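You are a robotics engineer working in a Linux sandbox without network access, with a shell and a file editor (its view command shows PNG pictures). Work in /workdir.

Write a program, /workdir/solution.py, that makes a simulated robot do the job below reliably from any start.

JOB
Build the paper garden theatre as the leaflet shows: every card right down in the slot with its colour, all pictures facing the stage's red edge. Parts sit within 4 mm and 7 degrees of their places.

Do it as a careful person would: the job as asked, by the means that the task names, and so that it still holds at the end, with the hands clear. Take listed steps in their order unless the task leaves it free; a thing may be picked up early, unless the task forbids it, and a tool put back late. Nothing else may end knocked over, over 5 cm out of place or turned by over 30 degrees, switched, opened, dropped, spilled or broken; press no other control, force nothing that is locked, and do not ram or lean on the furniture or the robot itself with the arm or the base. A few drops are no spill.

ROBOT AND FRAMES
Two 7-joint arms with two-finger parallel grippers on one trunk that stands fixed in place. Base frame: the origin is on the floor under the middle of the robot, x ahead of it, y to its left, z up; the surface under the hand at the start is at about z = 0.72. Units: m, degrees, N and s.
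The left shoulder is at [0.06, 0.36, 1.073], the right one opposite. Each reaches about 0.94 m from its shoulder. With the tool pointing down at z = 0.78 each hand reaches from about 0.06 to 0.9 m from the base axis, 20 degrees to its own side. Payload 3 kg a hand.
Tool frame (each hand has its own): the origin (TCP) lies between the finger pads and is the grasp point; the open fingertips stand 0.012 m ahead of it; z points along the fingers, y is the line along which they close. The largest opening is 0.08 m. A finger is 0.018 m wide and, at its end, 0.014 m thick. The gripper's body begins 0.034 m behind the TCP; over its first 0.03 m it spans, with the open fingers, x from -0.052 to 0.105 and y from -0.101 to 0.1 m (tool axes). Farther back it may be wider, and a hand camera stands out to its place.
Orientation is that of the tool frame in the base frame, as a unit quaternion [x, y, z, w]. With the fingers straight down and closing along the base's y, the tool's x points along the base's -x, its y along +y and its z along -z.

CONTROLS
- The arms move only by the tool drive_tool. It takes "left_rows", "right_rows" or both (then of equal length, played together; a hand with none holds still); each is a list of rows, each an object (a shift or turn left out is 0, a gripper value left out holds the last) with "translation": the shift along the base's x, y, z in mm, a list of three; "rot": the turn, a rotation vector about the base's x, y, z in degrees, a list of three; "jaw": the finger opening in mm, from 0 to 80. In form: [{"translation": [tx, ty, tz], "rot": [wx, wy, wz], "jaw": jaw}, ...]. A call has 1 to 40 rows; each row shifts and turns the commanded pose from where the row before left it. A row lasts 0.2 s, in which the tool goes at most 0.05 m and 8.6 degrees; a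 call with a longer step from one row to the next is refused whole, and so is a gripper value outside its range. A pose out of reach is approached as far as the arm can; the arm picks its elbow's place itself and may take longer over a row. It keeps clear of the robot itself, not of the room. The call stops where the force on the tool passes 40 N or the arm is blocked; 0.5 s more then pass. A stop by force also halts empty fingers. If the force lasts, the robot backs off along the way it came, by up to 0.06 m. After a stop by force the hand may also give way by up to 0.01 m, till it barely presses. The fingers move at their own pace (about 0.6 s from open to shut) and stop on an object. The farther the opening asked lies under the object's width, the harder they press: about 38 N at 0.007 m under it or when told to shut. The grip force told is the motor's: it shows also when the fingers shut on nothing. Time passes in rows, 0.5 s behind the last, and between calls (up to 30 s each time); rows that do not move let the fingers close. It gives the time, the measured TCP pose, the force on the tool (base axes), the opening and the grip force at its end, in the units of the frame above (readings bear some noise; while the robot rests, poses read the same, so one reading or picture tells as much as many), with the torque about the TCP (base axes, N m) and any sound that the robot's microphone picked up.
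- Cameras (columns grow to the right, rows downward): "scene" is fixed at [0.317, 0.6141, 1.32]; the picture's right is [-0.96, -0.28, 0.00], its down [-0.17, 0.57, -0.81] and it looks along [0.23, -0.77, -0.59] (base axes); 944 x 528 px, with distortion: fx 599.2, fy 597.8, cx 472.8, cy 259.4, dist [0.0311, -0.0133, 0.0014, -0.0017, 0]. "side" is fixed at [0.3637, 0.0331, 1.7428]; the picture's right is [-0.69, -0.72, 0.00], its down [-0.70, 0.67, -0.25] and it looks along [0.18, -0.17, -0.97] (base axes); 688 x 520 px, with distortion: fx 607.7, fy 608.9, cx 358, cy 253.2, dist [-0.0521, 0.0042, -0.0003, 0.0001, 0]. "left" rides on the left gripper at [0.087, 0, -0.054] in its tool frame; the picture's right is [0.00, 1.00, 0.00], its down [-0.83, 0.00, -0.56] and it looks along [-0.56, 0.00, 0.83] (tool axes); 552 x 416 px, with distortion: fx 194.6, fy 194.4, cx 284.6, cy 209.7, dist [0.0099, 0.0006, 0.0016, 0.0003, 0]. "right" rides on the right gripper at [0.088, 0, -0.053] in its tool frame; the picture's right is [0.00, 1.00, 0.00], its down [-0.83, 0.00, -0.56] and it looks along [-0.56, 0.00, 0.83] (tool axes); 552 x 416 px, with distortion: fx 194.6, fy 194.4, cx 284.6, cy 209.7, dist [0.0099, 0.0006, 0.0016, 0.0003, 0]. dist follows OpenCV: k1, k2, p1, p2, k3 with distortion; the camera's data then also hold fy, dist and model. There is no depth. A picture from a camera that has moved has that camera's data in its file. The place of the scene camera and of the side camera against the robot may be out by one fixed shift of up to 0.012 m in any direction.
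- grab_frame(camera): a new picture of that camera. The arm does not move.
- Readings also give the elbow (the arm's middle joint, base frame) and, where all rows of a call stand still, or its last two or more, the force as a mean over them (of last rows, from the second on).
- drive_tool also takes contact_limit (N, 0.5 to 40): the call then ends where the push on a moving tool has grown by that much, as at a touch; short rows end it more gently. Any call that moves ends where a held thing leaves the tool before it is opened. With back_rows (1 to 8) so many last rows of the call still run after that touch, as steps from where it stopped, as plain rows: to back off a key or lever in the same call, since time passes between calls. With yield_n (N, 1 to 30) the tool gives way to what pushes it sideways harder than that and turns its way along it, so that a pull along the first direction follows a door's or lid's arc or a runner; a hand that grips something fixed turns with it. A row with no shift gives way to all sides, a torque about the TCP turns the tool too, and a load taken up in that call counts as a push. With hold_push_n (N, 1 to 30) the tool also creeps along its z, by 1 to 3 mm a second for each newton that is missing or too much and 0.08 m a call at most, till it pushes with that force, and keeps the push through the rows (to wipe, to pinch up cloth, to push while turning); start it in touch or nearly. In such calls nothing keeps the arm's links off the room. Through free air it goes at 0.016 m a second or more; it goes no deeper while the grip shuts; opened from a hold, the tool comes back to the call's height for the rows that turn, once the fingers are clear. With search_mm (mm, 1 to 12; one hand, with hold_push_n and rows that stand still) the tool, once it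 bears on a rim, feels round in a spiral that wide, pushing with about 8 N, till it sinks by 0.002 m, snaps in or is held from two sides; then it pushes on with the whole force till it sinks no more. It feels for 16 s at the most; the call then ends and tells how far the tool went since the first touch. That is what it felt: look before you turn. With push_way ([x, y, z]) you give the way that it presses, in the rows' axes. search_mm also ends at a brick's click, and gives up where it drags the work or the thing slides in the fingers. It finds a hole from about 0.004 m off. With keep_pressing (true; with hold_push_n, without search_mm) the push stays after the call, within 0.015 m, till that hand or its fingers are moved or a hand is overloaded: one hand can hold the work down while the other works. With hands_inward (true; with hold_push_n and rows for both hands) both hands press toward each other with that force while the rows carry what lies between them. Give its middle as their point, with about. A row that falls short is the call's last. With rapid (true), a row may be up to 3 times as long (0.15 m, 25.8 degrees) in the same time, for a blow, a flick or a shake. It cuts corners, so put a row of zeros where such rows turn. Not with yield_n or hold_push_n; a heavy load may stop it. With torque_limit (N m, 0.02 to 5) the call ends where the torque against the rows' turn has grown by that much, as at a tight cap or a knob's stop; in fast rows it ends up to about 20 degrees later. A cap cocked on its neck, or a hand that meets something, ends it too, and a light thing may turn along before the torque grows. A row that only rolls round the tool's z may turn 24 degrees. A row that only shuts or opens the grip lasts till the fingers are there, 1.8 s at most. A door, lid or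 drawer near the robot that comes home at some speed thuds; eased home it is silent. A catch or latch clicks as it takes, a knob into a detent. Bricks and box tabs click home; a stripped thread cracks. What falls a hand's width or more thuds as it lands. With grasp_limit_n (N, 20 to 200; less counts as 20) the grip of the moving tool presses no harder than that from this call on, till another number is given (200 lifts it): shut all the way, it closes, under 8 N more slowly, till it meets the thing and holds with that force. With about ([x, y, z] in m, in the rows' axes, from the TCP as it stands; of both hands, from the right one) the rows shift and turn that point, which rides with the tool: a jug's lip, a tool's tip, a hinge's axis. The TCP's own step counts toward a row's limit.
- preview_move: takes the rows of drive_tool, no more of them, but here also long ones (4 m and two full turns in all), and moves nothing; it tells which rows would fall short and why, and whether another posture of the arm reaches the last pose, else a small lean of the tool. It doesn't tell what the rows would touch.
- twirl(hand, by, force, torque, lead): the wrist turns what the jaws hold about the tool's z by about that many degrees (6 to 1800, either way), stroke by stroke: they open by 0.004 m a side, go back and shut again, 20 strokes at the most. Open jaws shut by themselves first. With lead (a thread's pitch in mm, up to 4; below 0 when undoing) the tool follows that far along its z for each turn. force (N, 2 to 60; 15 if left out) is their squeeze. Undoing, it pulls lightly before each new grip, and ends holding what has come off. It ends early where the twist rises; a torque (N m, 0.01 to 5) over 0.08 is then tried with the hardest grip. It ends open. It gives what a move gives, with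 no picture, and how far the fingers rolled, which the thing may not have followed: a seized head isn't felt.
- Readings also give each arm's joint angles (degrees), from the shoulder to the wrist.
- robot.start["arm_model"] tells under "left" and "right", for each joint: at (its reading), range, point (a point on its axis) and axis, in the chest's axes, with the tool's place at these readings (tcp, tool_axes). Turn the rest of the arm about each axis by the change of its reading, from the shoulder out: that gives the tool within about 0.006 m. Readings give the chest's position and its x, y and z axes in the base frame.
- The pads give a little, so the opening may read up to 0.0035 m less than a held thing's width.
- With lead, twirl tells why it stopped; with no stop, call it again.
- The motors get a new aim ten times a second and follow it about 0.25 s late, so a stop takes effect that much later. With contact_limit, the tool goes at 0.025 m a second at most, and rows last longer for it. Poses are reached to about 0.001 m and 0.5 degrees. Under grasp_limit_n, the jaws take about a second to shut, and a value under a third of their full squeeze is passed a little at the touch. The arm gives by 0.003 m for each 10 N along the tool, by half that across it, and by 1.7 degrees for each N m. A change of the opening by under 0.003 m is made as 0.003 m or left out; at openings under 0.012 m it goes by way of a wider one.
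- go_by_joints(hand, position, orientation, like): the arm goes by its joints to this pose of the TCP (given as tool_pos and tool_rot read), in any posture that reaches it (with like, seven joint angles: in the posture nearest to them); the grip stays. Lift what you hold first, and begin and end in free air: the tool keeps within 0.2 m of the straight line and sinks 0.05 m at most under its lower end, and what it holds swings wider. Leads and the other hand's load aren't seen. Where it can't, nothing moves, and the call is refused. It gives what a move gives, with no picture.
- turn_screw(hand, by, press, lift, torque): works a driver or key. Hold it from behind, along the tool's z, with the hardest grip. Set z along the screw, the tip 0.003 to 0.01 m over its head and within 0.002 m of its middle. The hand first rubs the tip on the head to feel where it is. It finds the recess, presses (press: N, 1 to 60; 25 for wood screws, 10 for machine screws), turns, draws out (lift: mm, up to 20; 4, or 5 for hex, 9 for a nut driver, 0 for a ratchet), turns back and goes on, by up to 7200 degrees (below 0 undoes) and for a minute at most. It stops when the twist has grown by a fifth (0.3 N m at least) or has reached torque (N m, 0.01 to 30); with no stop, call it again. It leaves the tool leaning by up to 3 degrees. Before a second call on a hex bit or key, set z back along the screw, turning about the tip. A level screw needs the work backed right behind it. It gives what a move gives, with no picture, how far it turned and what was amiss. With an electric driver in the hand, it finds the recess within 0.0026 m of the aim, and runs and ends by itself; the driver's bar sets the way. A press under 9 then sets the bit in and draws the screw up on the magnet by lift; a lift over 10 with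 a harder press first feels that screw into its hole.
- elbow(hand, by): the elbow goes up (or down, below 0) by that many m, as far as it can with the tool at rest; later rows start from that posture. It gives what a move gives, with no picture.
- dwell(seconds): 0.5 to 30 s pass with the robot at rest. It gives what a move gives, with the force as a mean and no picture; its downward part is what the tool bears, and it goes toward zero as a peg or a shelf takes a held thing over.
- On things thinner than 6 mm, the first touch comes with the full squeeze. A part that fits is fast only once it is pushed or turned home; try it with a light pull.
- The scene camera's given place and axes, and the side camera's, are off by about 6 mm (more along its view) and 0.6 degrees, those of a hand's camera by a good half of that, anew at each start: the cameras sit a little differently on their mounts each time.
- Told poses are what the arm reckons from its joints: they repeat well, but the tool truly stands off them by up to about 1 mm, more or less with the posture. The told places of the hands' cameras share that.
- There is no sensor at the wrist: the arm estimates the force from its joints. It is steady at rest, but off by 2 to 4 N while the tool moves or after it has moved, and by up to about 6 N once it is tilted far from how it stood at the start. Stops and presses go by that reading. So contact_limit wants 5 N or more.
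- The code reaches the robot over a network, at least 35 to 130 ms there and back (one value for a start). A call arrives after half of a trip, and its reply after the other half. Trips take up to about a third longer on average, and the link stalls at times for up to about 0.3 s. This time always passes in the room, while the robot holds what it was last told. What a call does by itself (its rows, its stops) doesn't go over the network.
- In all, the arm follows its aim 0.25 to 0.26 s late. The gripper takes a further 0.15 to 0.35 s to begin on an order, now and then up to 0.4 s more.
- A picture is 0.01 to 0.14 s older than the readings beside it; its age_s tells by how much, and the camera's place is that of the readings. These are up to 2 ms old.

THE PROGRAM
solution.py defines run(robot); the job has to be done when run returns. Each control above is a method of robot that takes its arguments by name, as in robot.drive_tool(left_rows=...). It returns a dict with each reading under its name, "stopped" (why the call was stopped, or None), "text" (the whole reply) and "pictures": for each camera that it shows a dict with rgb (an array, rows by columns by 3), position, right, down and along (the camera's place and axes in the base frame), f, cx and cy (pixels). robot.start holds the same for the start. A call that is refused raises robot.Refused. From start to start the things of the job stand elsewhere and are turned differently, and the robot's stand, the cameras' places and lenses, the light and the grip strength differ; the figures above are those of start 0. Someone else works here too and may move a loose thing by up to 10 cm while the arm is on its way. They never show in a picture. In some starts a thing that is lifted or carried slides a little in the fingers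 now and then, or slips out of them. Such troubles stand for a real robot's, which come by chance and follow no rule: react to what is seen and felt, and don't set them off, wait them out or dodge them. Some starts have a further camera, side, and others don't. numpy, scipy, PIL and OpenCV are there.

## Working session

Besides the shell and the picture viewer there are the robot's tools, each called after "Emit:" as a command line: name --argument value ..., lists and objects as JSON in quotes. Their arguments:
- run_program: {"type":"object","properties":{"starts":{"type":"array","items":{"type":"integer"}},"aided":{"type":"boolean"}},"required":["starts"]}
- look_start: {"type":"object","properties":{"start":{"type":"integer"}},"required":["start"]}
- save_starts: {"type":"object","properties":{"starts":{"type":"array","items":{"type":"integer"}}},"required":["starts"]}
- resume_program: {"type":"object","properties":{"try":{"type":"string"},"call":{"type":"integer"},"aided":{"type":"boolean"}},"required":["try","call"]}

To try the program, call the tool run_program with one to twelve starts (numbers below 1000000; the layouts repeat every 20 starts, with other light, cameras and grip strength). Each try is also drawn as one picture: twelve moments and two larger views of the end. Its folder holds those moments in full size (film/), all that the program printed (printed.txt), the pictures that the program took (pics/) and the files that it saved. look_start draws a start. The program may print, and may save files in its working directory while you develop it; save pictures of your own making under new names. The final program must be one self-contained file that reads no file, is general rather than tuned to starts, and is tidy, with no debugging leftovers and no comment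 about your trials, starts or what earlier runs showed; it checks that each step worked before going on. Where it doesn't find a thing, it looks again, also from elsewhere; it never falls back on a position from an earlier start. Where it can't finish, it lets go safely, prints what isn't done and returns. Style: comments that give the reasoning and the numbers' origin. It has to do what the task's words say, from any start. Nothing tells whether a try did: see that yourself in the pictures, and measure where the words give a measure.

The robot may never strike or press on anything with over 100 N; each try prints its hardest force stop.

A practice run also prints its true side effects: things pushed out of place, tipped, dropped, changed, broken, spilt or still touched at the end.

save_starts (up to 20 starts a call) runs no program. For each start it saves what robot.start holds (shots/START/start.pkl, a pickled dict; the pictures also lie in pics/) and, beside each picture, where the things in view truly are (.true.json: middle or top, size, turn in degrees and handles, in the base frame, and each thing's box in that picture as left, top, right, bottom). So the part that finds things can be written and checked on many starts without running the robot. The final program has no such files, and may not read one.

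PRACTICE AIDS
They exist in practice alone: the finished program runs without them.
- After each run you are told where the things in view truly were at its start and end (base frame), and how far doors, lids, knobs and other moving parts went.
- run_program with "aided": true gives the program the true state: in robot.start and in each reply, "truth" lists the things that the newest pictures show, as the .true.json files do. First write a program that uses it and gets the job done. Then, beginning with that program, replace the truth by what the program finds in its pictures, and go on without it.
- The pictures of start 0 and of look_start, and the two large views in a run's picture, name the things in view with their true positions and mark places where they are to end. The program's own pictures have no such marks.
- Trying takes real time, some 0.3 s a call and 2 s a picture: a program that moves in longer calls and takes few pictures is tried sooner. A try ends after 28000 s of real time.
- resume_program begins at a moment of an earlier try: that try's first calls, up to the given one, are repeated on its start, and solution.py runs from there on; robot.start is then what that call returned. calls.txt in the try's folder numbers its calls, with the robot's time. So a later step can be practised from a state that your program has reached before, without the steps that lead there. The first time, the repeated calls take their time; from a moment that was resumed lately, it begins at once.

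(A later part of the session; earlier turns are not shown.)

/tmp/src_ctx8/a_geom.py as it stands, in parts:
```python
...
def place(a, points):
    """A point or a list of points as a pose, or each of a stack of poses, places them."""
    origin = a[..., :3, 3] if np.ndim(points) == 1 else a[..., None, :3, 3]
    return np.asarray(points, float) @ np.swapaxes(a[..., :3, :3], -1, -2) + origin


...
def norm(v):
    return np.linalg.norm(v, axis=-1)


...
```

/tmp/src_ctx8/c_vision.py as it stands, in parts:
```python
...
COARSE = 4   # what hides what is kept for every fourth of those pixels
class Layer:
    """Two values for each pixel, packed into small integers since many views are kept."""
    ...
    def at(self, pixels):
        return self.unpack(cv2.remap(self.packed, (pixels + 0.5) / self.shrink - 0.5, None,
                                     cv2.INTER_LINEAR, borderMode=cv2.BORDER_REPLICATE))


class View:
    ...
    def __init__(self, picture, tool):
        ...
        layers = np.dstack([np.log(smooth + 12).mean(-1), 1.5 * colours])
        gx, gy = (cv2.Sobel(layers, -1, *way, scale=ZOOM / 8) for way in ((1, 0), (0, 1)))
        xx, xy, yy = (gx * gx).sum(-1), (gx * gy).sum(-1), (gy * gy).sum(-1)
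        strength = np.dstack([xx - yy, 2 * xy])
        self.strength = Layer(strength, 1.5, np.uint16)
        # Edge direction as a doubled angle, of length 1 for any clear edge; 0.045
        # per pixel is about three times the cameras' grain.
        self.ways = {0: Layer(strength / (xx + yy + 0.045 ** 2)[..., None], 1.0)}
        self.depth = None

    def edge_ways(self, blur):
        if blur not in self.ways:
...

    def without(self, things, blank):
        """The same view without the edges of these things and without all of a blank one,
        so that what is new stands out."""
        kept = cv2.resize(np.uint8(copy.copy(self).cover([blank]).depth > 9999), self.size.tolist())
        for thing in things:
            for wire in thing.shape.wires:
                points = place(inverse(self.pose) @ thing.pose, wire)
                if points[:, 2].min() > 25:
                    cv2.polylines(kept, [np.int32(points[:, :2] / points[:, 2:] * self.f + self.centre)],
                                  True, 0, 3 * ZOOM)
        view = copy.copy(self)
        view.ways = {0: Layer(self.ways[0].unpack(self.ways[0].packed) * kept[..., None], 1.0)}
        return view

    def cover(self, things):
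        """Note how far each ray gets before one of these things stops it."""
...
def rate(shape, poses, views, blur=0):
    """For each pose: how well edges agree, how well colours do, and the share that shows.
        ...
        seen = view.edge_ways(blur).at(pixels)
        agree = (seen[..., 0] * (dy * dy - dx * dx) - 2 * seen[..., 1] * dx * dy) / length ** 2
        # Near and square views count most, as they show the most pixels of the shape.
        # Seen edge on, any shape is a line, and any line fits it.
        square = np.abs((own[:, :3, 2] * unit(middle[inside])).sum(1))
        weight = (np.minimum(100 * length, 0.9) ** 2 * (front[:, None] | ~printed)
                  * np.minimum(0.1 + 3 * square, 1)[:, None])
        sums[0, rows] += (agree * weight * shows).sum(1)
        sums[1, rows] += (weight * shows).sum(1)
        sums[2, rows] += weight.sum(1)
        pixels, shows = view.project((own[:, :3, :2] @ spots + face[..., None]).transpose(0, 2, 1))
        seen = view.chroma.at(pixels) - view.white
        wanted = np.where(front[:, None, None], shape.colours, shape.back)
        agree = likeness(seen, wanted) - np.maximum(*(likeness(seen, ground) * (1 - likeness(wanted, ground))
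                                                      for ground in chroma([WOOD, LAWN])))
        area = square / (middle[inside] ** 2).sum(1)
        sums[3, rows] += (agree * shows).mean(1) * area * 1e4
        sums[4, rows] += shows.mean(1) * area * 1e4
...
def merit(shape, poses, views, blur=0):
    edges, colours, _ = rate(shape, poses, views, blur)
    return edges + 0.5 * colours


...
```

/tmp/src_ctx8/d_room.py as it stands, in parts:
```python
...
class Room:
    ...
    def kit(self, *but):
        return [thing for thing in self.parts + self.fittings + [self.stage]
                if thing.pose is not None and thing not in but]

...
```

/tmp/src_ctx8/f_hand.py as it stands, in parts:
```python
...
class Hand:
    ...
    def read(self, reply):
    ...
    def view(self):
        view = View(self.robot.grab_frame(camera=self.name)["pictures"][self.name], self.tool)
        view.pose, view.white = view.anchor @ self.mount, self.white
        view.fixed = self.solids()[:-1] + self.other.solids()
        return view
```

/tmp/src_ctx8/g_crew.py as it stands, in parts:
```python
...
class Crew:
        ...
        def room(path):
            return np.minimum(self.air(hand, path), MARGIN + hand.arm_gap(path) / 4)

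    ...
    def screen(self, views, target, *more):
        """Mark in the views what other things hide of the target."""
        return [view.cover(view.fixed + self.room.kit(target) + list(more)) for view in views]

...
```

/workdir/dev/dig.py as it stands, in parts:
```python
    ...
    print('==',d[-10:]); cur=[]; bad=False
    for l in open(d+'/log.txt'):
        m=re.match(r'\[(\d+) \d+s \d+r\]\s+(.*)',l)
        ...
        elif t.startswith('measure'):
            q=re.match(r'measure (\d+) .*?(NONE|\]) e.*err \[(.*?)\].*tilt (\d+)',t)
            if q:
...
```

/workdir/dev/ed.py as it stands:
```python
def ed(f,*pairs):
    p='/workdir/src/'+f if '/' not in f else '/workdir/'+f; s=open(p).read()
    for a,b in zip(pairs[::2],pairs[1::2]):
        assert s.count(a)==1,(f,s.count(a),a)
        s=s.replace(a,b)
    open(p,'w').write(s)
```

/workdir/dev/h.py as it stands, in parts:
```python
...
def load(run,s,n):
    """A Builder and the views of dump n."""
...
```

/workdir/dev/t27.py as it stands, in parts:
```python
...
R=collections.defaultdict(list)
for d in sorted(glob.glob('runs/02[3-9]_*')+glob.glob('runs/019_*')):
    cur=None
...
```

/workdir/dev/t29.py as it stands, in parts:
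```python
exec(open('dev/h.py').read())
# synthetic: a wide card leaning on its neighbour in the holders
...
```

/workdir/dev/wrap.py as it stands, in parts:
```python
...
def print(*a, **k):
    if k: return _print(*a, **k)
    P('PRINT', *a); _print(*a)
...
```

```bash
cd /workdir; cat dev/ed.py; cat > /tmp/e1.py <<'EOF'
exec(open('/workdir/dev/ed.py').read())
ed('c_vision.py',
'''        self.depth = None

    def edge_ways''','''        self.depth = self.kept = None

    def edge_ways''',
'''    def without(self, things, blank):
        """The same view without the edges of these things and without all of a blank one,
        so that what is new stands out."""
        kept = cv2.resize(np.uint8(copy.copy(self).cover([blank]).depth > 9999), self.size.tolist())
''','''    def without(self, things, blanks=()):
        """The same view without the edges of these things and without all of the blank ones,
        so that only what is new counts."""
        kept = cv2.resize(np.uint8(copy.copy(self).cover(blanks).depth > 9999), self.size.tolist())
''',
'''kept[..., None], 1.0)}
        return view''','''kept[..., None], 1.0)}
        view.kept = Layer(np.float32(kept), 1.0, shrink=COARSE)
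        return view''',
'''        sums[1, rows] += (weight * shows).sum(1)
''','''        sums[1, rows] += (weight * shows * (view.kept.at(pixels) if view.kept else 1)).sum(1)
''')
EOF
python3 /tmp/e1.py
cat > dev/t30.py <<'EOF'
exec(open('dev/h.py').read())
# proofs of real hunts under several ways of masking
import re
jobs=[]
for d in sorted(glob.glob('runs/02[3-9]_*')):
    hunting=False
    for l in open(d+'/log.txt'):
        if ' spot ' in l: hunting=True
        elif ' route ' in l or 'noroute' in l: hunting=False
        m=re.search(r'measure (\d+) ',l)
        if m and hunting: jobs.append((int(d[5:8]),int(d.split('start')[1]),int(m[1]),l))
for k,(run,s,n,l) in enumerate(jobs):
    if k%2!=int(sys.argv[1]): continue
    B,views,part,D=load(run,s,n); sh=part.shape; w=D['guess'] if D['out'] is None else D['out']
    views=B.screen(views,part); kit=B.room.kit(part)
    T=[t for t in D['truth'] if part.name.split()[-1] in t['name']]
    off=round(min([norm(1000*np.array(t['centre'])-place(w,sh.middle)) for t in T] or [-1]))
    o=[]
    for vs in (views[-2:],views):
        a=[v.without(kit,[B.room.leaflet]) for v in vs]; b=[v.without(kit) for v in vs]
        old=[copy.copy(v) for v in a]
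        for v in old: v.kept=None
        o+=[merit(sh,w[None],x,1)[0] for x in (old,a,b,vs)]+[rate(sh,w[None],vs,1)[1][0]]
    print(run,s,n,part.name.replace(' ','_'),off,*np.round(o,2),flush=True)
EOF
(OMP_NUM_THREADS=1 python3 dev/t30.py 0 > /tmp/t30a.txt 2>&1 &) ; OMP_NUM_THREADS=1 python3 dev/t30.py 1 > /tmp/t30b.txt 2>&1; sleep 15; cat /tmp/t30[ab].txt | sort -n -k5 | awk '{printf "%s %s %s %-11s off %4s | ", $1,$2,$3,$4,$5; for(i=6;i<=NF;i++) printf "%5.2f%s",$i,(i==10?" |":""); print ""}'
```

```text
def ed(f,*pairs):
    p='/workdir/src/'+f if '/' not in f else '/workdir/'+f; s=open(p).read()
    for a,b in zip(pairs[::2],pairs[1::2]):
        assert s.count(a)==1,(f,s.count(a),a)
        s=s.replace(a,b)
    open(p,'w').write(s)
24 129 170 sign        off   -1 |  0.58 0.68 0.68 0.73 0.51 | 0.86 0.97 0.97 0.99 0.61
24 129 171 sign        off   -1 |  0.62 0.73 0.73 0.80 0.52 | 0.85 0.96 0.96 0.99 0.60
24 129 172 sign        off   -1 |  0.36 0.43 0.43 0.49 0.39 | 0.59 0.67 0.67 0.69 0.50
24 129 173 sign        off   -1 |  0.59 0.68 0.68 0.64 0.47 | 0.63 0.70 0.70 0.71 0.51
26 160 147 sign        off   -1 |  0.85 0.92 0.92 0.93 0.55 | 0.96 1.03 1.03 1.04 0.60
24 120 113 purple_arch off    0 |  0.88 1.03 1.03 1.04 0.56 | 0.91 1.13 1.13 1.12 0.61
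24 125 130 tulip       off    0 |  0.65 0.90 0.90 0.89 0.47 | 0.64 0.94 0.94 0.94 0.48
24 125 263 green_arch  off    0 |  0.45 0.67 0.67 0.81 0.39 | 0.58 0.87 0.87 0.91 0.47
26 163 45 tulip       off    0 |  0.67 0.73 0.73 0.75 0.35 | 0.73 0.78 0.78 0.77 0.35
26 163 49 tulip       off    0 |  0.86 0.96 0.96 0.96 0.46 | 0.75 0.86 0.86 0.85 0.37
23 108 78 toadstool   off    1 |  0.96 0.96 0.96 0.96 0.61 | 0.87 0.94 0.94 0.96 0.58
23 116 49 toadstool   off    1 |  0.87 0.99 0.99 0.95 0.56 | 0.81 1.01 1.01 0.95 0.58
23 118 65 gate        off    1 |  0.71 0.77 0.77 0.79 0.52 | 0.66 0.77 0.77 0.76 0.50
24 120 25 butterfly   off    1 |  0.81 0.89 0.89 0.92 0.61 | 0.90 0.95 0.95 0.96 0.62
24 120 36 lupin       off    1 |  0.72 0.82 0.82 0.78 0.68 | 0.79 0.84 0.84 0.81 0.64
24 120 83 backdrop    off    1 |  0.58 0.83 0.94 0.92 0.46 | 0.68 1.01 1.06 1.06 0.51
24 120 97 green_arch  off    1 |  0.53 0.77 0.79 0.77 0.32 | 0.61 0.90 0.93 0.90 0.41
24 125 149 daisy       off    1 |  0.86 0.90 0.90 0.90 0.70 | 0.91 0.94 0.94 0.93 0.71
24 125 19 bird        off    1 |  0.65 0.90 0.90 0.87 0.55 | 0.78 0.99 1.00 0.96 0.55
24 125 202 tulip       off    1 |  0.56 0.80 0.80 0.68 0.24 | 0.56 0.78 0.78 0.71 0.23
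24 125 203 tulip       off    1 |  0.58 0.83 0.83 0.72 0.24 | 0.56 0.79 0.79 0.71 0.23
24 125 219 tulip       off    1 |  0.85 0.85 0.85 0.85 0.37 | 0.80 0.80 0.80 0.80 0.30
24 125 242 gate        off    1 |  0.57 0.78 0.78 0.75 0.45 | 0.62 0.84 0.82 0.82 0.50
24 129 140 right_comb  off    1 |  0.94 0.98 0.98 0.98 0.71 | 1.03 1.09 1.09 1.09 0.75
24 129 42 daisy       off    1 |  0.53 0.58 0.58 0.57 0.38 | 0.54 0.58 0.58 0.58 0.31
24 129 67 rose        off    1 |  0.82 0.93 0.93 0.93 0.58 | 0.87 0.97 0.97 0.96 0.59
24 131 135 rose        off    1 |  0.74 0.82 0.82 0.77 0.43 | 0.64 0.78 0.78 0.72 0.32
24 131 210 green_arch  off    1 |  0.50 0.73 0.76 0.73 0.20 | 0.54 0.84 0.88 0.86 0.27
24 131 231 pink_arch   off    1 |  0.66 0.95 0.95 0.97 0.36 | 0.57 0.99 0.97 0.97 0.36
24 131 44 lupin       off    1 |  0.67 0.76 0.76 0.74 0.24 | 0.63 0.76 0.76 0.73 0.26
24 131 72 tulip       off    1 |  0.71 0.77 0.77 0.77 0.21 | 0.71 0.78 0.78 0.77 0.21
25 146 96 yellow_arch off    1 |  0.69 1.01 1.01 1.04 0.64 | 0.72 1.11 1.11 1.10 0.68
25 146 97 yellow_arch off    1 |  0.79 1.03 1.03 1.07 0.65 | 0.77 1.11 1.11 1.11 0.68
25 154 49 daisy       off    1 |  0.63 0.75 0.75 0.75 0.47 | 0.66 0.80 0.80 0.78 0.47
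25 154 52 daisy       off    1 |  0.72 0.85 0.85 0.85 0.53 | 0.71 0.86 0.86 0.84 0.51
26 160 108 purple_arch off    1 |  0.72 0.89 0.89 0.94 0.52 | 0.80 1.02 1.02 1.04 0.58
26 160 121 pink_arch   off    1 |  0.64 0.85 0.85 0.90 0.40 | 0.63 0.97 0.98 1.00 0.47
26 160 28 butterfly   off    1 |  0.83 0.93 0.93 0.92 0.45 | 0.81 0.92 0.92 0.91 0.38
26 160 59 watering_can off    1 |  1.00 1.04 1.04 1.05 0.71 | 1.04 1.06 1.06 1.05 0.65
26 160 92 green_arch  off    1 |  0.72 0.90 0.90 0.94 0.45 | 0.71 0.99 0.99 0.99 0.48
26 163 176 yellow_arch off    1 |  1.08 1.08 1.08 1.08 0.45 | 1.08 1.08 1.08 1.08 0.42
26 163 188 yellow_arch off    1 |  0.55 0.86 0.86 0.90 0.34 | 0.56 0.93 0.93 0.93 0.35
26 163 223 right_comb  off    1 |  0.96 0.97 0.97 0.96 0.61 | 0.96 1.05 1.05 1.03 0.66
26 163 29 butterfly   off    1 |  0.74 0.79 0.79 0.80 0.45 | 0.73 0.90 0.90 0.92 0.50
26 163 60 daisy       off    1 |  0.61 0.66 0.66 0.65 0.50 | 0.65 0.73 0.73 0.72 0.48
26 163 89 rose        off    1 |  0.84 0.92 0.92 0.93 0.50 | 0.77 0.88 0.88 0.90 0.46
26 164 135 right_comb  off    1 |  0.67 0.83 0.83 0.85 0.63 | 0.78 1.02 1.02 0.95 0.72
26 164 136 right_comb  off    1 |  0.69 0.85 0.85 0.88 0.63 | 0.79 1.02 1.02 0.97 0.72
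26 164 43 toadstool   off    1 |  0.81 0.96 0.96 0.90 0.47 | 0.77 0.99 0.99 0.91 0.55
26 167 118 backdrop    off    1 |  0.77 1.12 1.12 1.11 0.64 | 0.71 1.13 1.12 1.08 0.60
26 167 129 green_arch  off    1 |  0.65 0.82 0.82 0.84 0.36 | 0.71 0.96 0.96 0.95 0.49
26 167 130 green_arch  off    1 |  0.70 0.93 0.93 0.92 0.47 | 0.72 1.00 1.00 0.97 0.52
26 167 27 butterfly   off    1 |  0.54 0.63 0.63 0.67 0.52 | 0.72 0.85 0.85 0.85 0.50
26 169 118 right_comb  off    1 |  1.05 1.09 1.09 1.09 0.64 | 1.02 1.10 1.10 1.10 0.65
26 177 130 purple_arch off    1 |  0.90 1.05 1.05 1.05 0.59 | 0.91 1.13 1.13 1.11 0.61
26 177 143 purple_arch off    1 |  0.82 1.00 1.00 1.06 0.54 | 0.83 1.10 1.10 1.14 0.57
26 177 156 right_comb  off    1 |  0.89 1.08 1.08 1.06 0.71 | 0.92 1.14 1.14 1.09 0.77
23 108 44 daisy       off    2 |  0.78 0.78 0.78 0.78 0.46 | 0.81 0.82 0.82 0.83 0.48
23 108 60 toadstool   off    2 |  0.77 0.84 0.84 0.82 0.66 | 0.81 0.91 0.91 0.89 0.62
23 118 77 backdrop    off    2 |  0.69 0.91 0.91 0.99 0.48 | 0.80 1.07 1.07 1.09 0.54
24 120 79 backdrop    off    2 |  0.50 0.65 0.65 0.93 0.53 | 0.71 1.04 1.05 1.05 0.55
24 120 80 backdrop    off    2 |  0.35 0.51 0.59 0.57 0.18 | 0.51 0.73 0.72 0.72 0.24
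24 125 192 tulip       off    2 |  0.59 0.71 0.71 0.67 0.29 | 0.57 0.75 0.75 0.71 0.30
24 125 197 tulip       off    2 |  0.54 0.67 0.67 0.62 0.26 | 0.54 0.73 0.73 0.67 0.27
24 129 108 green_arch  off    2 |  0.59 0.84 0.84 0.82 0.55 | 0.61 0.91 0.90 0.89 0.56
24 129 81 gate        off    2 |  0.74 0.78 0.78 0.78 0.56 | 0.75 0.81 0.81 0.81 0.56
24 131 119 toadstool   off    2 |  0.58 0.59 0.59 0.59 0.52 | 0.60 0.65 0.65 0.65 0.53
24 131 28 butterfly   off    2 |  0.83 0.94 0.94 0.91 0.67 | 0.94 1.04 1.04 1.04 0.69
25 146 53 watering_can off    2 |  0.85 0.92 0.92 0.89 0.47 | 0.85 0.94 0.94 0.92 0.47
26 163 184 yellow_arch off    2 |  0.50 0.77 0.77 0.85 0.34 | 0.47 0.79 0.85 0.89 0.35
26 163 186 yellow_arch off    2 |  0.33 0.47 0.47 0.56 0.40 | 0.37 0.54 0.58 0.64 0.42
26 163 189 yellow_arch off    2 |  0.43 0.71 0.71 0.86 0.34 | 0.52 0.90 0.90 0.91 0.36
26 164 100 backdrop    off    2 |  0.46 0.64 0.80 0.81 0.34 | 0.59 0.87 0.95 0.94 0.44
26 164 31 lupin       off    2 |  1.02 1.02 1.02 1.02 0.69 | 1.06 1.07 1.07 1.06 0.72
26 164 89 backdrop    off    2 |  0.24 0.29 0.54 0.53 0.29 | 0.42 0.61 0.72 0.72 0.33
26 164 90 backdrop    off    2 |  0.18 0.25 0.45 0.45 0.16 | 0.34 0.53 0.62 0.61 0.15
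26 164 99 backdrop    off    2 |  0.67 0.88 0.88 0.93 0.42 | 0.68 1.01 0.98 1.00 0.47
26 167 30 butterfly   off    2 |  0.58 0.66 0.66 0.70 0.54 | 0.73 0.86 0.86 0.86 0.50
26 169 70 backdrop    off    2 |  0.21 0.23 0.67 0.65 0.37 | 0.40 0.53 0.84 0.81 0.44
26 177 100 backdrop    off    2 |  0.66 0.87 0.86 0.81 0.47 | 0.69 0.99 0.98 0.95 0.49
26 177 101 backdrop    off    2 |  0.63 0.83 0.83 0.81 0.47 | 0.69 0.99 0.99 0.96 0.49
26 177 71 rose        off    2 |  0.89 0.99 0.99 0.98 0.54 | 0.81 0.97 0.97 0.95 0.52
26 177 85 gate        off    2 |  1.01 1.05 1.05 1.05 0.73 | 0.99 1.06 1.06 1.06 0.74
24 125 264 green_arch  off    3 |  0.56 0.65 0.65 0.66 0.40 | 0.60 0.78 0.78 0.77 0.46
24 129 111 green_arch  off    3 |  0.13 0.20 0.27 0.29 0.14 | 0.23 0.44 0.44 0.46 0.13
24 129 93 backdrop    off    3 |  0.55 0.76 0.89 0.89 0.39 | 0.71 0.96 1.01 0.98 0.52
24 129 94 backdrop    off    3 |  0.36 0.55 0.58 0.61 0.18 | 0.56 0.80 0.78 0.77 0.33
24 131 120 toadstool   off    3 |  0.17 0.17 0.17 0.17 0.21 | 0.27 0.29 0.29 0.29 0.25
24 131 121 toadstool   off    3 |  0.54 0.55 0.55 0.53 0.44 | 0.51 0.54 0.54 0.53 0.43
26 163 211 pink_arch   off    3 |  0.59 0.82 0.82 0.89 0.32 | 0.52 0.88 0.88 0.91 0.32
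26 169 72 backdrop    off    3 |  0.57 0.82 0.96 0.96 0.42 | 0.62 0.90 1.04 1.00 0.50
26 169 99 purple_arch off    3 |  0.81 0.98 0.98 0.99 0.55 | 0.84 1.07 1.07 1.07 0.60
26 177 20 bird        off    3 |  0.77 0.86 0.86 0.89 0.72 | 0.84 0.96 0.96 0.98 0.74
24 129 109 green_arch  off    4 |  0.32 0.38 0.38 0.47 0.50 | 0.39 0.53 0.51 0.57 0.51
26 167 28 butterfly   off    7 |  0.29 0.31 0.31 0.31 0.42 | 0.45 0.48 0.48 0.45 0.33
24 125 181 toadstool   off    8 |  0.42 0.42 0.42 0.42 0.63 | 0.46 0.47 0.47 0.46 0.64
24 125 179 toadstool   off    9 |  0.32 0.32 0.32 0.34 0.57 | 0.41 0.43 0.43 0.44 0.61
26 163 111 backdrop    off   10 |  0.70 0.93 0.93 0.94 0.59 | 0.63 0.97 0.99 0.99 0.56
24 125 205 tulip       off   11 |  0.35 0.39 0.39 0.38 0.21 | 0.52 0.59 0.59 0.56 0.27
24 125 265 green_arch  off   13 |  0.20 0.22 0.22 0.25 0.31 | 0.33 0.41 0.41 0.40 0.35
24 125 193 tulip       off   14 |  0.36 0.38 0.38 0.35 0.60 | 0.42 0.47 0.47 0.45 0.63
24 125 198 tulip       off   15 |  0.37 0.40 0.40 0.37 0.55 | 0.42 0.49 0.49 0.47 0.60
26 167 29 butterfly   off   15 |  0.26 0.27 0.27 0.29 0.39 | 0.40 0.45 0.45 0.45 0.31
24 125 178 toadstool   off   16 |  0.54 0.54 0.54 0.54 0.57 | 0.55 0.55 0.55 0.55 0.58
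24 125 204 tulip       off   16 |  0.36 0.39 0.39 0.39 0.56 | 0.42 0.47 0.47 0.46 0.60
24 125 199 tulip       off   17 |  0.29 0.30 0.30 0.31 0.55 | 0.38 0.43 0.43 0.43 0.60
24 131 122 toadstool   off   17 |  0.05 0.05 0.05 0.06 0.12 | 0.18 0.20 0.20 0.21 0.15
24 125 194 tulip       off   19 |  0.39 0.44 0.44 0.43 0.58 | 0.44 0.50 0.50 0.51 0.62
26 164 91 backdrop    off   19 |  0.16 0.22 0.22 0.32 0.07 | 0.29 0.43 0.37 0.40 0.09
24 125 200 tulip       off   21 |  0.20 0.22 0.22 0.21 0.30 | 0.30 0.34 0.34 0.32 0.32
24 120 84 backdrop    off   24 |  0.33 0.39 0.39 0.46 0.14 | 0.47 0.57 0.58 0.58 0.14
24 125 195 tulip       off   29 |  0.28 0.28 0.28 0.29 0.52 | 0.38 0.43 0.43 0.44 0.58
26 177 102 backdrop    off   29 |  0.29 0.42 0.42 0.27 0.28 | 0.37 0.55 0.54 0.36 0.33
26 169 74 backdrop    off   42 | -0.06-0.06-0.05-0.05-0.10 | 0.26 0.42 0.26 0.26 0.22
24 125 14 bird        off   44 | -0.23-0.24-0.24-0.22-0.45 | 0.08 0.09 0.09 0.10-0.30
24 129 159 left_comb   off   48 |  0.75 0.94 0.93 0.91 0.68 | 1.00 1.15 1.15 1.08 0.75
24 125 15 bird        off   52 | -0.17-0.17-0.17-0.16-0.42 | 0.13 0.13 0.13 0.13-0.23
26 164 102 backdrop    off   53 |  0.18 0.22 0.22 0.24 0.30 | 0.28 0.43 0.32 0.34 0.32
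26 167 90 gate        off   53 |  0.01 0.01 0.01 0.02 0.03 | 0.26 0.31 0.31 0.30 0.15
26 163 165 yellow_arch off   56 |  0.43 0.45 0.45 0.44 0.18 | 0.49 0.52 0.52 0.49 0.16
26 164 137 right_comb  off   56 |  0.26 0.30 0.30 0.22 0.35 | 0.34 0.44 0.42 0.34 0.36
26 167 89 gate        off   57 |  0.04 0.05 0.05 0.09-0.00 | 0.22 0.27 0.27 0.27 0.11
24 125 245 gate        off   58 |  0.30 0.30 0.30 0.32 0.52 | 0.46 0.48 0.48 0.47 0.54
26 163 156 yellow_arch off   58 |  0.31 0.32 0.32 0.31 0.17 | 0.38 0.40 0.40 0.38 0.20
26 163 167 yellow_arch off   58 |  0.49 0.50 0.50 0.49 0.09 | 0.48 0.50 0.50 0.48 0.10
26 167 88 gate        off   58 |  0.12 0.14 0.14 0.21 0.14 | 0.34 0.43 0.43 0.42 0.17
24 131 52 lupin       off   59 | -0.07-0.07-0.07-0.07-0.28 | 0.14 0.14 0.14 0.14-0.29
26 164 101 backdrop    off   60 | -0.10-0.10-0.10-0.06-0.19 | 0.18 0.35 0.19 0.20 0.09
24 125 243 gate        off   62 |  0.48 0.51 0.51 0.50 0.54 | 0.54 0.58 0.58 0.57 0.55
25 154 50 daisy       off   64 | -0.19-0.18-0.18-0.07-0.39 | 0.16 0.24 0.24 0.28-0.02
24 125 244 gate        off   65 |  0.33 0.34 0.34 0.36 0.48 | 0.47 0.50 0.50 0.49 0.53
24 131 57 lupin       off   68 |  0.38 0.39 0.39 0.39 0.56 | 0.39 0.43 0.43 0.43 0.46
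24 125 93 tulip       off   74 |  0.34 0.38 0.38 0.41 0.44 | 0.37 0.42 0.42 0.46 0.47
24 125 59 tulip       off   82 |  0.24 0.25 0.25 0.24 0.42 | 0.32 0.37 0.37 0.36 0.44
24 125 16 bird        off   84 |  0.06 0.09 0.09 0.15-0.04 | 0.27 0.33 0.33 0.39 0.31
24 125 48 tulip       off   84 |  0.24 0.25 0.25 0.28 0.44 | 0.35 0.39 0.39 0.43 0.46
24 125 51 tulip       off   84 |  0.13 0.16 0.16 0.28 0.15 | 0.23 0.30 0.30 0.35 0.18
24 125 17 bird        off   85 | -0.02-0.00-0.00 0.10-0.11 | 0.15 0.22 0.22 0.28 0.10
24 125 56 tulip       off   85 | -0.22-0.23-0.23-0.27-0.41 |-0.10-0.06-0.08-0.13-0.28
24 125 63 tulip       off   85 |  0.15 0.15 0.15 0.20 0.31 | 0.39 0.43 0.43 0.45 0.37
24 125 92 tulip       off   85 |  0.26 0.28 0.28 0.35 0.46 | 0.33 0.38 0.38 0.43 0.49
24 125 94 tulip       off   86 |  0.24 0.26 0.26 0.32 0.41 | 0.32 0.37 0.37 0.42 0.43
24 129 95 backdrop    off   86 |  0.10 0.12 0.23 0.38 0.18 | 0.26 0.40 0.43 0.46 0.26
24 125 103 tulip       off   87 |  0.14 0.13 0.13 0.22 0.29 | 0.41 0.46 0.46 0.49 0.36
24 125 96 tulip       off   88 |  0.31 0.31 0.31 0.32 0.42 | 0.50 0.51 0.51 0.52 0.45
24 129 96 backdrop    off   89 |  0.12 0.13 0.21 0.23 0.22 | 0.26 0.36 0.38 0.34 0.27
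24 125 101 tulip       off   90 |  0.23 0.24 0.24 0.32 0.37 | 0.43 0.45 0.45 0.49 0.42
24 125 53 tulip       off   90 |  0.13 0.15 0.15 0.23 0.13 | 0.21 0.26 0.26 0.29 0.16
24 125 97 tulip       off   93 |  0.06 0.07 0.07 0.09-0.18 | 0.25 0.29 0.29 0.29 0.16
26 169 75 backdrop    off   96 |  0.05 0.02 0.03 0.05 0.14 | 0.27 0.41 0.30 0.30 0.32
26 163 63 daisy       off   99 | -0.22-0.22-0.22-0.22-0.44 |-0.15-0.14-0.14-0.15-0.41
24 125 54 tulip       off  100 |  0.21 0.21 0.21 0.22 0.41 | 0.29 0.32 0.32 0.34 0.42
24 125 61 tulip       off  101 |  0.20 0.21 0.21 0.22 0.38 | 0.40 0.40 0.40 0.43 0.41
26 169 73 backdrop    off  101 |  0.08 0.09 0.08 0.13 0.15 | 0.30 0.45 0.34 0.33 0.32
26 163 166 yellow_arch off  102 |  0.29 0.32 0.32 0.28 0.32 | 0.39 0.42 0.41 0.39 0.37
26 163 61 daisy       off  102 |  0.00 0.01 0.01-0.01-0.03 | 0.10 0.12 0.12 0.09 0.01
26 163 62 daisy       off  102 | -0.02-0.02-0.02-0.04-0.05 | 0.09 0.10 0.10 0.08-0.01
24 125 98 tulip       off  103 |  0.28 0.29 0.29 0.30 0.39 | 0.45 0.45 0.45 0.47 0.43
24 131 79 daisy       off  104 |  0.54 0.61 0.61 0.61 0.65 | 0.54 0.63 0.63 0.62 0.67
24 125 52 tulip       off  107 |  0.22 0.22 0.22 0.25 0.42 | 0.31 0.34 0.34 0.40 0.42
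24 125 46 tulip       off  108 |  0.29 0.32 0.32 0.34 0.36 | 0.38 0.49 0.49 0.51 0.39
24 125 49 tulip       off  108 |  0.22 0.22 0.22 0.34 0.41 | 0.34 0.42 0.42 0.49 0.42
24 125 62 tulip       off  108 |  0.20 0.21 0.21 0.28 0.32 | 0.42 0.48 0.48 0.52 0.38
24 125 47 tulip       off  109 |  0.20 0.23 0.23 0.31 0.24 | 0.32 0.41 0.41 0.44 0.30
24 131 114 toadstool   off  109 |  0.04 0.04 0.04 0.04-0.01 | 0.20 0.20 0.20 0.20-0.01
24 131 115 toadstool   off  111 | -0.05-0.05-0.05-0.05-0.13 | 0.07 0.07 0.07 0.07-0.12
24 125 102 tulip       off  112 |  0.18 0.18 0.18 0.25 0.36 | 0.43 0.47 0.47 0.52 0.42
24 131 116 toadstool   off  112 | -0.03-0.03-0.03-0.03-0.05 | 0.03 0.03 0.03 0.03-0.05
24 131 117 toadstool   off  112 | -0.03-0.03-0.03-0.03-0.06 | 0.04 0.04 0.04 0.04-0.06
26 163 155 yellow_arch off  113 |  0.06 0.07 0.12 0.10 0.10 | 0.25 0.29 0.29 0.27 0.26
24 125 180 toadstool   off  114 |  0.29 0.30 0.30 0.26 0.43 | 0.48 0.51 0.51 0.48 0.45
24 125 57 tulip       off  116 |  0.26 0.27 0.27 0.34 0.48 | 0.34 0.37 0.37 0.42 0.45
24 125 58 tulip       off  117 |  0.28 0.29 0.29 0.32 0.49 | 0.34 0.37 0.37 0.42 0.47
24 125 99 tulip       off  120 |  0.33 0.35 0.35 0.39 0.46 | 0.37 0.42 0.42 0.43 0.47
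26 164 92 backdrop    off  120 |  0.21 0.22 0.21 0.21 0.41 | 0.32 0.42 0.32 0.33 0.48
25 154 51 daisy       off  121 |  0.24 0.25 0.25 0.28 0.46 | 0.31 0.34 0.34 0.37 0.46
24 131 101 toadstool   off  124 | -0.04-0.04-0.04-0.04-0.04 | 0.12 0.12 0.12 0.12-0.03
24 131 102 toadstool   off  124 | -0.03-0.03-0.03-0.04-0.04 | 0.13 0.14 0.14 0.12-0.04
24 131 104 toadstool   off  125 | -0.01-0.01-0.01-0.02-0.05 | 0.12 0.13 0.13 0.11-0.05
24 131 103 toadstool   off  126 |  0.03 0.03 0.03 0.03-0.04 | 0.16 0.16 0.16 0.16-0.04
24 120 81 backdrop    off  127 | -0.01-0.02-0.03-0.04-0.02 | 0.19 0.28 0.23 0.19 0.19
24 129 43 daisy       off  128 |  0.27 0.29 0.29 0.30 0.43 | 0.34 0.37 0.37 0.39 0.47
24 125 86 tulip       off  132 |  0.15 0.16 0.16 0.20 0.25 | 0.28 0.32 0.32 0.35 0.40
24 131 54 lupin       off  136 |  0.45 0.46 0.46 0.45 0.51 | 0.49 0.52 0.52 0.53 0.48
24 131 110 toadstool   off  137 |  0.06 0.06 0.06 0.06-0.13 | 0.17 0.17 0.17 0.17-0.13
24 131 111 toadstool   off  137 |  0.08 0.08 0.08 0.08-0.08 | 0.18 0.18 0.18 0.18-0.08
24 131 109 toadstool   off  138 |  0.15 0.15 0.15 0.15-0.00 | 0.26 0.26 0.26 0.26-0.01
24 131 55 lupin       off  138 |  0.28 0.28 0.28 0.28 0.52 | 0.38 0.40 0.40 0.40 0.49
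24 131 112 toadstool   off  139 |  0.01 0.01 0.01 0.02-0.13 | 0.13 0.13 0.13 0.13-0.13
24 125 131 tulip       off  140 |  0.31 0.31 0.31 0.35 0.44 | 0.43 0.44 0.44 0.50 0.46
24 131 134 rose        off  141 | -0.14-0.14-0.14-0.14-0.40 |-0.04-0.04-0.04-0.04-0.40
24 131 56 lupin       off  141 |  0.21 0.21 0.21 0.20 0.40 | 0.33 0.36 0.36 0.35 0.42
24 129 110 green_arch  off  142 |  0.15 0.15 0.17 0.17 0.29 | 0.23 0.26 0.23 0.23 0.40
24 125 133 tulip       off  143 |  0.14 0.17 0.17 0.26 0.17 | 0.29 0.34 0.34 0.42 0.36
24 125 88 tulip       off  144 |  0.14 0.16 0.16 0.24 0.17 | 0.27 0.31 0.31 0.39 0.36
24 125 89 tulip       off  144 |  0.13 0.15 0.15 0.20 0.16 | 0.27 0.31 0.31 0.37 0.35
26 163 152 yellow_arch off  144 |  0.27 0.32 0.33 0.37 0.45 | 0.34 0.40 0.41 0.42 0.57
26 163 157 yellow_arch off  145 |  0.13 0.12 0.11 0.12 0.32 | 0.27 0.30 0.29 0.27 0.36
24 131 50 lupin       off  146 | -0.22-0.21-0.21-0.21-0.53 |-0.05-0.03-0.03-0.04-0.33
24 131 51 lupin       off  147 | -0.24-0.23-0.23-0.24-0.55 | 0.03 0.04 0.04 0.03-0.15
26 164 97 backdrop    off  148 |  0.19 0.19 0.21 0.21 0.38 | 0.30 0.43 0.31 0.31 0.41
24 131 59 lupin       off  149 |  0.77 0.77 0.77 0.77 0.64 | 0.72 0.72 0.72 0.71 0.65
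26 163 170 yellow_arch off  157 |  0.24 0.24 0.24 0.24 0.18 | 0.37 0.37 0.37 0.37 0.17
24 125 87 tulip       off  160 |  0.14 0.16 0.16 0.22 0.12 | 0.27 0.31 0.31 0.38 0.32
26 163 158 yellow_arch off  161 |  0.15 0.14 0.15 0.17 0.33 | 0.28 0.31 0.28 0.29 0.45
26 163 168 yellow_arch off  162 |  0.16 0.17 0.16 0.20 0.30 | 0.31 0.33 0.32 0.33 0.40
26 167 131 green_arch  off  162 |  0.18 0.20 0.20 0.25 0.31 | 0.31 0.40 0.40 0.38 0.36
24 125 106 tulip       off  164 | -0.12-0.12-0.12-0.03-0.27 | 0.01 0.07 0.07 0.11-0.24
24 131 49 lupin       off  164 | -0.26-0.25-0.25-0.23-0.58 |-0.09-0.07-0.07-0.06-0.42
26 164 95 backdrop    off  164 |  0.21 0.23 0.25 0.25 0.41 | 0.33 0.46 0.34 0.34 0.42
24 125 132 tulip       off  165 |  0.15 0.18 0.18 0.28 0.18 | 0.29 0.35 0.35 0.42 0.36
26 164 94 backdrop    off  165 |  0.22 0.24 0.24 0.24 0.43 | 0.32 0.45 0.33 0.34 0.43
26 164 96 backdrop    off  165 |  0.20 0.22 0.21 0.21 0.37 | 0.30 0.41 0.30 0.34 0.40
24 125 65 tulip       off  167 | -0.09-0.08-0.07-0.01-0.23 | 0.05 0.11 0.12 0.14-0.15
24 125 105 tulip       off  168 | -0.06-0.04-0.04 0.03-0.24 | 0.05 0.11 0.11 0.14-0.21
24 125 108 tulip       off  170 |  0.21 0.21 0.21 0.28 0.42 | 0.34 0.42 0.42 0.46 0.44
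26 163 185 yellow_arch off  170 |  0.02 0.05 0.04 0.01 0.01 | 0.15 0.19 0.17 0.14 0.16
26 163 46 tulip       off  171 |  0.35 0.39 0.39 0.41 0.46 | 0.38 0.42 0.42 0.47 0.47
24 129 45 daisy       off  172 |  0.22 0.23 0.23 0.25 0.31 | 0.29 0.33 0.33 0.36 0.37
24 125 66 tulip       off  175 | -0.09-0.07-0.07-0.01-0.27 | 0.02 0.07 0.07 0.10-0.24
24 125 67 tulip       off  175 |  0.21 0.22 0.22 0.22 0.41 | 0.34 0.43 0.43 0.44 0.43
24 125 68 tulip       off  175 | -0.09-0.08-0.08-0.04-0.22 | 0.00 0.04 0.04 0.06-0.19
26 167 83 gate        off  176 |  0.03 0.03 0.03 0.03-0.02 | 0.41 0.41 0.41 0.41 0.14
26 167 84 gate        off  176 |  0.01 0.01 0.01 0.01-0.06 | 0.41 0.41 0.41 0.41 0.12
26 167 85 gate        off  177 |  0.03 0.03 0.03 0.03 0.01 | 0.41 0.41 0.41 0.41 0.14
26 167 86 gate        off  177 |  0.00 0.00 0.00 0.00-0.06 | 0.40 0.40 0.40 0.40 0.11
26 167 97 gate        off  178 |  0.73 0.73 0.73 0.73 0.60 | 0.60 0.60 0.60 0.60 0.51
24 125 107 tulip       off  182 |  0.24 0.25 0.25 0.18 0.42 | 0.37 0.42 0.42 0.34 0.42
26 167 76 gate        off  184 | -0.00 0.00 0.00 0.01-0.05 | 0.21 0.24 0.24 0.23-0.05
26 167 77 gate        off  189 | -0.05-0.05-0.05-0.04-0.07 | 0.16 0.19 0.19 0.17-0.06
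26 167 79 gate        off  189 |  0.11 0.11 0.11 0.12-0.06 | 0.46 0.48 0.48 0.48-0.03
26 163 47 tulip       off  193 |  0.27 0.28 0.28 0.33 0.46 | 0.31 0.34 0.34 0.37 0.47
26 167 75 gate        off  193 | -0.01-0.01-0.01-0.01-0.05 | 0.29 0.31 0.31 0.32-0.04
26 163 173 yellow_arch off  195 |  0.20 0.20 0.20 0.20 0.16 | 0.31 0.31 0.31 0.31 0.17
26 167 74 gate        off  195 |  0.02 0.03 0.03 0.04-0.06 | 0.29 0.35 0.35 0.31-0.05
26 167 80 gate        off  195 |  0.08 0.08 0.08 0.08-0.06 | 0.43 0.46 0.46 0.45-0.04
26 163 191 yellow_arch off  196 |  0.19 0.21 0.17 0.19 0.34 | 0.27 0.31 0.27 0.29 0.41
24 131 183 gate        off  197 | -0.15-0.13-0.13-0.07-0.33 | 0.06 0.17 0.17 0.15-0.24
24 131 176 gate        off  198 |  0.10 0.13 0.09 0.07 0.08 | 0.32 0.40 0.35 0.31 0.08
26 167 81 gate        off  198 |  0.42 0.42 0.42 0.42 0.13 | 0.50 0.50 0.50 0.50 0.10
26 163 153 yellow_arch off  199 |  0.14 0.14 0.11 0.10 0.27 | 0.23 0.25 0.23 0.22 0.39
26 167 105 gate        off  199 |  0.02 0.02 0.02 0.02-0.08 | 0.38 0.38 0.38 0.38-0.05
26 167 132 green_arch  off  199 |  0.14 0.14 0.14 0.15 0.30 | 0.28 0.35 0.33 0.31 0.37
26 167 103 gate        off  200 |  0.36 0.36 0.36 0.36 0.24 | 0.44 0.44 0.44 0.44 0.27
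26 167 104 gate        off  200 |  0.52 0.52 0.52 0.52 0.12 | 0.58 0.58 0.58 0.58 0.19
24 129 44 daisy       off  202 |  0.13 0.14 0.14 0.15 0.24 | 0.21 0.24 0.24 0.26 0.30
26 163 190 yellow_arch off  203 |  0.11 0.10 0.09 0.10 0.24 | 0.18 0.18 0.17 0.17 0.30
26 167 102 gate        off  208 |  0.35 0.35 0.35 0.35 0.21 | 0.44 0.44 0.44 0.44 0.23
24 125 116 tulip       off  211 | -0.06-0.06-0.04-0.04-0.15 | 0.09 0.13 0.13 0.13 0.05
24 131 182 gate        off  215 | -0.14-0.11-0.11-0.12-0.34 | 0.12 0.22 0.22 0.15-0.15
24 131 181 gate        off  217 |  0.03 0.09 0.10 0.17-0.07 | 0.23 0.39 0.40 0.37-0.03
24 120 86 backdrop    off  218 |  0.20 0.21 0.21 0.21 0.34 | 0.29 0.31 0.31 0.32 0.37
24 131 180 gate        off  219 |  0.12 0.11 0.10 0.17 0.26 | 0.50 0.77 0.63 0.57 0.27
24 125 72 tulip       off  220 |  0.02 0.04 0.04 0.04-0.10 | 0.15 0.20 0.17 0.17 0.07
24 125 115 tulip       off  221 |  0.00 0.02 0.02 0.02-0.09 | 0.13 0.18 0.16 0.16 0.08
24 125 71 tulip       off  221 |  0.05 0.08 0.06 0.06-0.13 | 0.17 0.26 0.19 0.19 0.06
24 125 114 tulip       off  223 |  0.01 0.03 0.03 0.03-0.12 | 0.14 0.21 0.17 0.17 0.06
24 131 177 gate        off  224 |  0.27 0.27 0.27 0.27 0.07 | 0.41 0.41 0.41 0.41 0.11
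26 163 172 yellow_arch off  224 |  0.29 0.29 0.29 0.29 0.17 | 0.38 0.38 0.38 0.38 0.17
24 120 85 backdrop    off  229 |  0.10 0.12 0.11 0.11 0.10 | 0.23 0.26 0.25 0.24 0.26
26 167 91 gate        off  238 |  0.17 0.27 0.27 0.36 0.12 | 0.36 0.52 0.49 0.50 0.17
24 131 178 gate        off  239 |  0.62 0.62 0.62 0.62 0.36 | 0.60 0.60 0.60 0.60 0.24
26 163 171 yellow_arch off  250 |  0.18 0.18 0.18 0.18 0.15 | 0.31 0.31 0.31 0.31 0.15
24 131 173 gate        off  259 |  0.26 0.26 0.26 0.26 0.32 | 0.42 0.42 0.42 0.42 0.34
24 131 166 gate        off  260 |  0.32 0.36 0.36 0.48 0.47 | 0.48 0.58 0.58 0.65 0.43
26 167 93 gate        off  264 |  0.29 0.37 0.37 0.48 0.09 | 0.36 0.45 0.45 0.51 0.10
26 167 94 gate        off  264 |  0.14 0.18 0.18 0.29 0.17 | 0.29 0.38 0.38 0.41 0.16
24 131 167 gate        off  266 |  0.04 0.06 0.06 0.06-0.00 | 0.19 0.25 0.25 0.26 0.07
26 167 95 gate        off  268 |  0.19 0.27 0.27 0.39 0.18 | 0.30 0.41 0.41 0.46 0.15
24 131 168 gate        off  271 | -0.16-0.15-0.15-0.13-0.35 | 0.02 0.04 0.04 0.07-0.14
26 163 162 yellow_arch off  274 |  0.22 0.23 0.26 0.26 0.39 | 0.32 0.33 0.33 0.33 0.56
24 131 165 gate        off  276 |  0.33 0.38 0.38 0.43 0.46 | 0.46 0.54 0.54 0.53 0.46
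26 163 163 yellow_arch off  278 |  0.23 0.24 0.22 0.23 0.44 | 0.33 0.36 0.35 0.35 0.51
26 169 130 left_comb   off  279 |  0.77 0.89 0.89 0.90 0.67 | 0.79 1.01 1.01 0.96 0.71
26 163 160 yellow_arch off  282 |  0.27 0.28 0.28 0.27 0.47 | 0.35 0.37 0.38 0.37 0.50
26 163 161 yellow_arch off  285 |  0.23 0.24 0.26 0.26 0.42 | 0.32 0.35 0.35 0.36 0.50
24 131 248 left_comb   off  373 |  0.92 0.99 0.99 0.98 0.66 | 1.08 1.16 1.16 1.15 0.71
24 131 171 gate        off  374 |  0.20 0.20 0.20 0.20 0.25 | 0.58 0.58 0.58 0.58 0.31
24 131 170 gate        off  375 | -0.12-0.12-0.12-0.12-0.25 | 0.28 0.28 0.28 0.28-0.03
24 131 158 gate        off  376 |  0.27 0.27 0.27 0.27 0.34 | 0.41 0.42 0.42 0.41 0.34
24 131 172 gate        off  411 |  0.22 0.22 0.22 0.22 0.31 | 0.40 0.40 0.40 0.40 0.35
24 125 112 tulip       off  424 |  0.05 0.05 0.05 0.05-0.20 | 0.27 0.27 0.27 0.27-0.23
24 125 111 tulip       off  431 |  0.02 0.02 0.02 0.02-0.34 | 0.20 0.20 0.20 0.20-0.23
24 125 110 tulip       off  441 |  0.02 0.02 0.02 0.02-0.15 | 0.30 0.30 0.30 0.30-0.07
24 125 127 tulip       off  468 |  0.04 0.04 0.04 0.04-0.05 | 0.19 0.19 0.19 0.19 0.02
24 131 190 gate        off  471 |  0.44 0.44 0.44 0.44 0.13 | 0.53 0.53 0.53 0.53 0.14
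24 131 188 gate        off  480 |  0.46 0.46 0.46 0.46 0.08 | 0.51 0.51 0.51 0.51 0.10
24 131 191 gate        off  480 |  0.78 0.79 0.79 0.78 0.25 | 0.71 0.72 0.72 0.71 0.17
24 131 157 gate        off  485 |  0.39 0.39 0.39 0.39 0.34 | 0.50 0.51 0.51 0.50 0.33
24 131 189 gate        off  486 |  0.45 0.45 0.45 0.45 0.13 | 0.53 0.53 0.53 0.53 0.15
24 125 126 tulip       off  487 | -0.01-0.01-0.01-0.01-0.21 | 0.17 0.17 0.17 0.17-0.06
24 125 124 tulip       off  488 |  0.11 0.11 0.11 0.15 0.21 | 0.28 0.32 0.32 0.31 0.41
24 125 125 tulip       off  489 | -0.10-0.10-0.10-0.10-0.22 | 0.11 0.11 0.11 0.11-0.07
24 125 77 tulip       off  523 | -0.10-0.10-0.09-0.09-0.23 | 0.11 0.16 0.14 0.14 0.12
24 125 119 tulip       off  527 | -0.03-0.01-0.02-0.02-0.12 | 0.16 0.25 0.19 0.19 0.14
24 125 122 tulip       off  528 | -0.24-0.24-0.24-0.24-0.51 | 0.00 0.02 0.02 0.02-0.08
24 125 75 tulip       off  529 | -0.03-0.01-0.02-0.02-0.11 | 0.16 0.26 0.18 0.18 0.14
24 125 121 tulip       off  530 | -0.26-0.26-0.26-0.27-0.49 | 0.03 0.05 0.03 0.02-0.01
24 125 76 tulip       off  531 |  0.07 0.09 0.07 0.07 0.07 | 0.21 0.28 0.21 0.21 0.28
24 125 120 tulip       off  533 | -0.02-0.01-0.03-0.03-0.12 | 0.15 0.23 0.15 0.15 0.14
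24 125 78 tulip       off  533 | -0.03-0.01-0.04-0.04-0.10 | 0.15 0.23 0.14 0.14 0.15
24 131 155 gate        off  548 |  0.34 0.34 0.34 0.34 0.30 | 0.50 0.50 0.50 0.50 0.34
24 125 83 tulip       off  564 |  0.05 0.05 0.05 0.05 0.14 | 0.21 0.21 0.21 0.21 0.36
24 125 82 tulip       off  569 |  0.08 0.08 0.08 0.08 0.14 | 0.22 0.22 0.22 0.22 0.34
24 125 80 tulip       off  570 |  0.13 0.14 0.14 0.14 0.22 | 0.35 0.36 0.36 0.35 0.49
24 125 81 tulip       off  571 | -0.08-0.08-0.08-0.07-0.12 | 0.11 0.11 0.11 0.12 0.17
24 131 156 gate        off  577 |  0.26 0.26 0.26 0.26 0.10 | 0.44 0.45 0.45 0.46 0.19
24 131 148 gate        off  592 |  0.33 0.33 0.33 0.33 0.24 | 0.50 0.50 0.50 0.50 0.30
24 131 151 gate        off  597 |  0.15 0.15 0.15 0.15 0.04 | 0.37 0.37 0.37 0.37 0.23
24 131 150 gate        off  641 |  0.28 0.28 0.28 0.28 0.29 | 0.46 0.46 0.46 0.46 0.28
24 131 152 gate        off  661 |  0.33 0.33 0.33 0.33 0.24 | 0.46 0.46 0.46 0.46 0.24
24 131 153 gate        off  667 |  0.26 0.26 0.26 0.26 0.26 | 0.43 0.43 0.43 0.43 0.26
24 131 160 gate        off  700 |  0.04 0.04 0.04 0.04 0.09 | 0.43 0.43 0.43 0.43 0.13
24 131 161 gate        off  700 |  0.07 0.07 0.07 0.07 0.13 | 0.46 0.46 0.46 0.46 0.16
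24 131 163 gate        off  705 | -0.00-0.00-0.00-0.00-0.01 | 0.35 0.35 0.35 0.35 0.08
24 131 162 gate        off  717 |  0.28 0.28 0.28 0.28 0.53 | 0.63 0.63 0.63 0.63 0.48
24 131 147 gate        off  752 |  0.33 0.33 0.33 0.33 0.33 | 0.49 0.49 0.49 0.49 0.33
24 131 145 gate        off  771 |  0.12 0.12 0.12 0.12-0.06 | 0.27 0.27 0.27 0.27-0.05
24 131 146 gate        off  771 |  0.17 0.17 0.17 0.17-0.11 | 0.34 0.34 0.34 0.34-0.10
```

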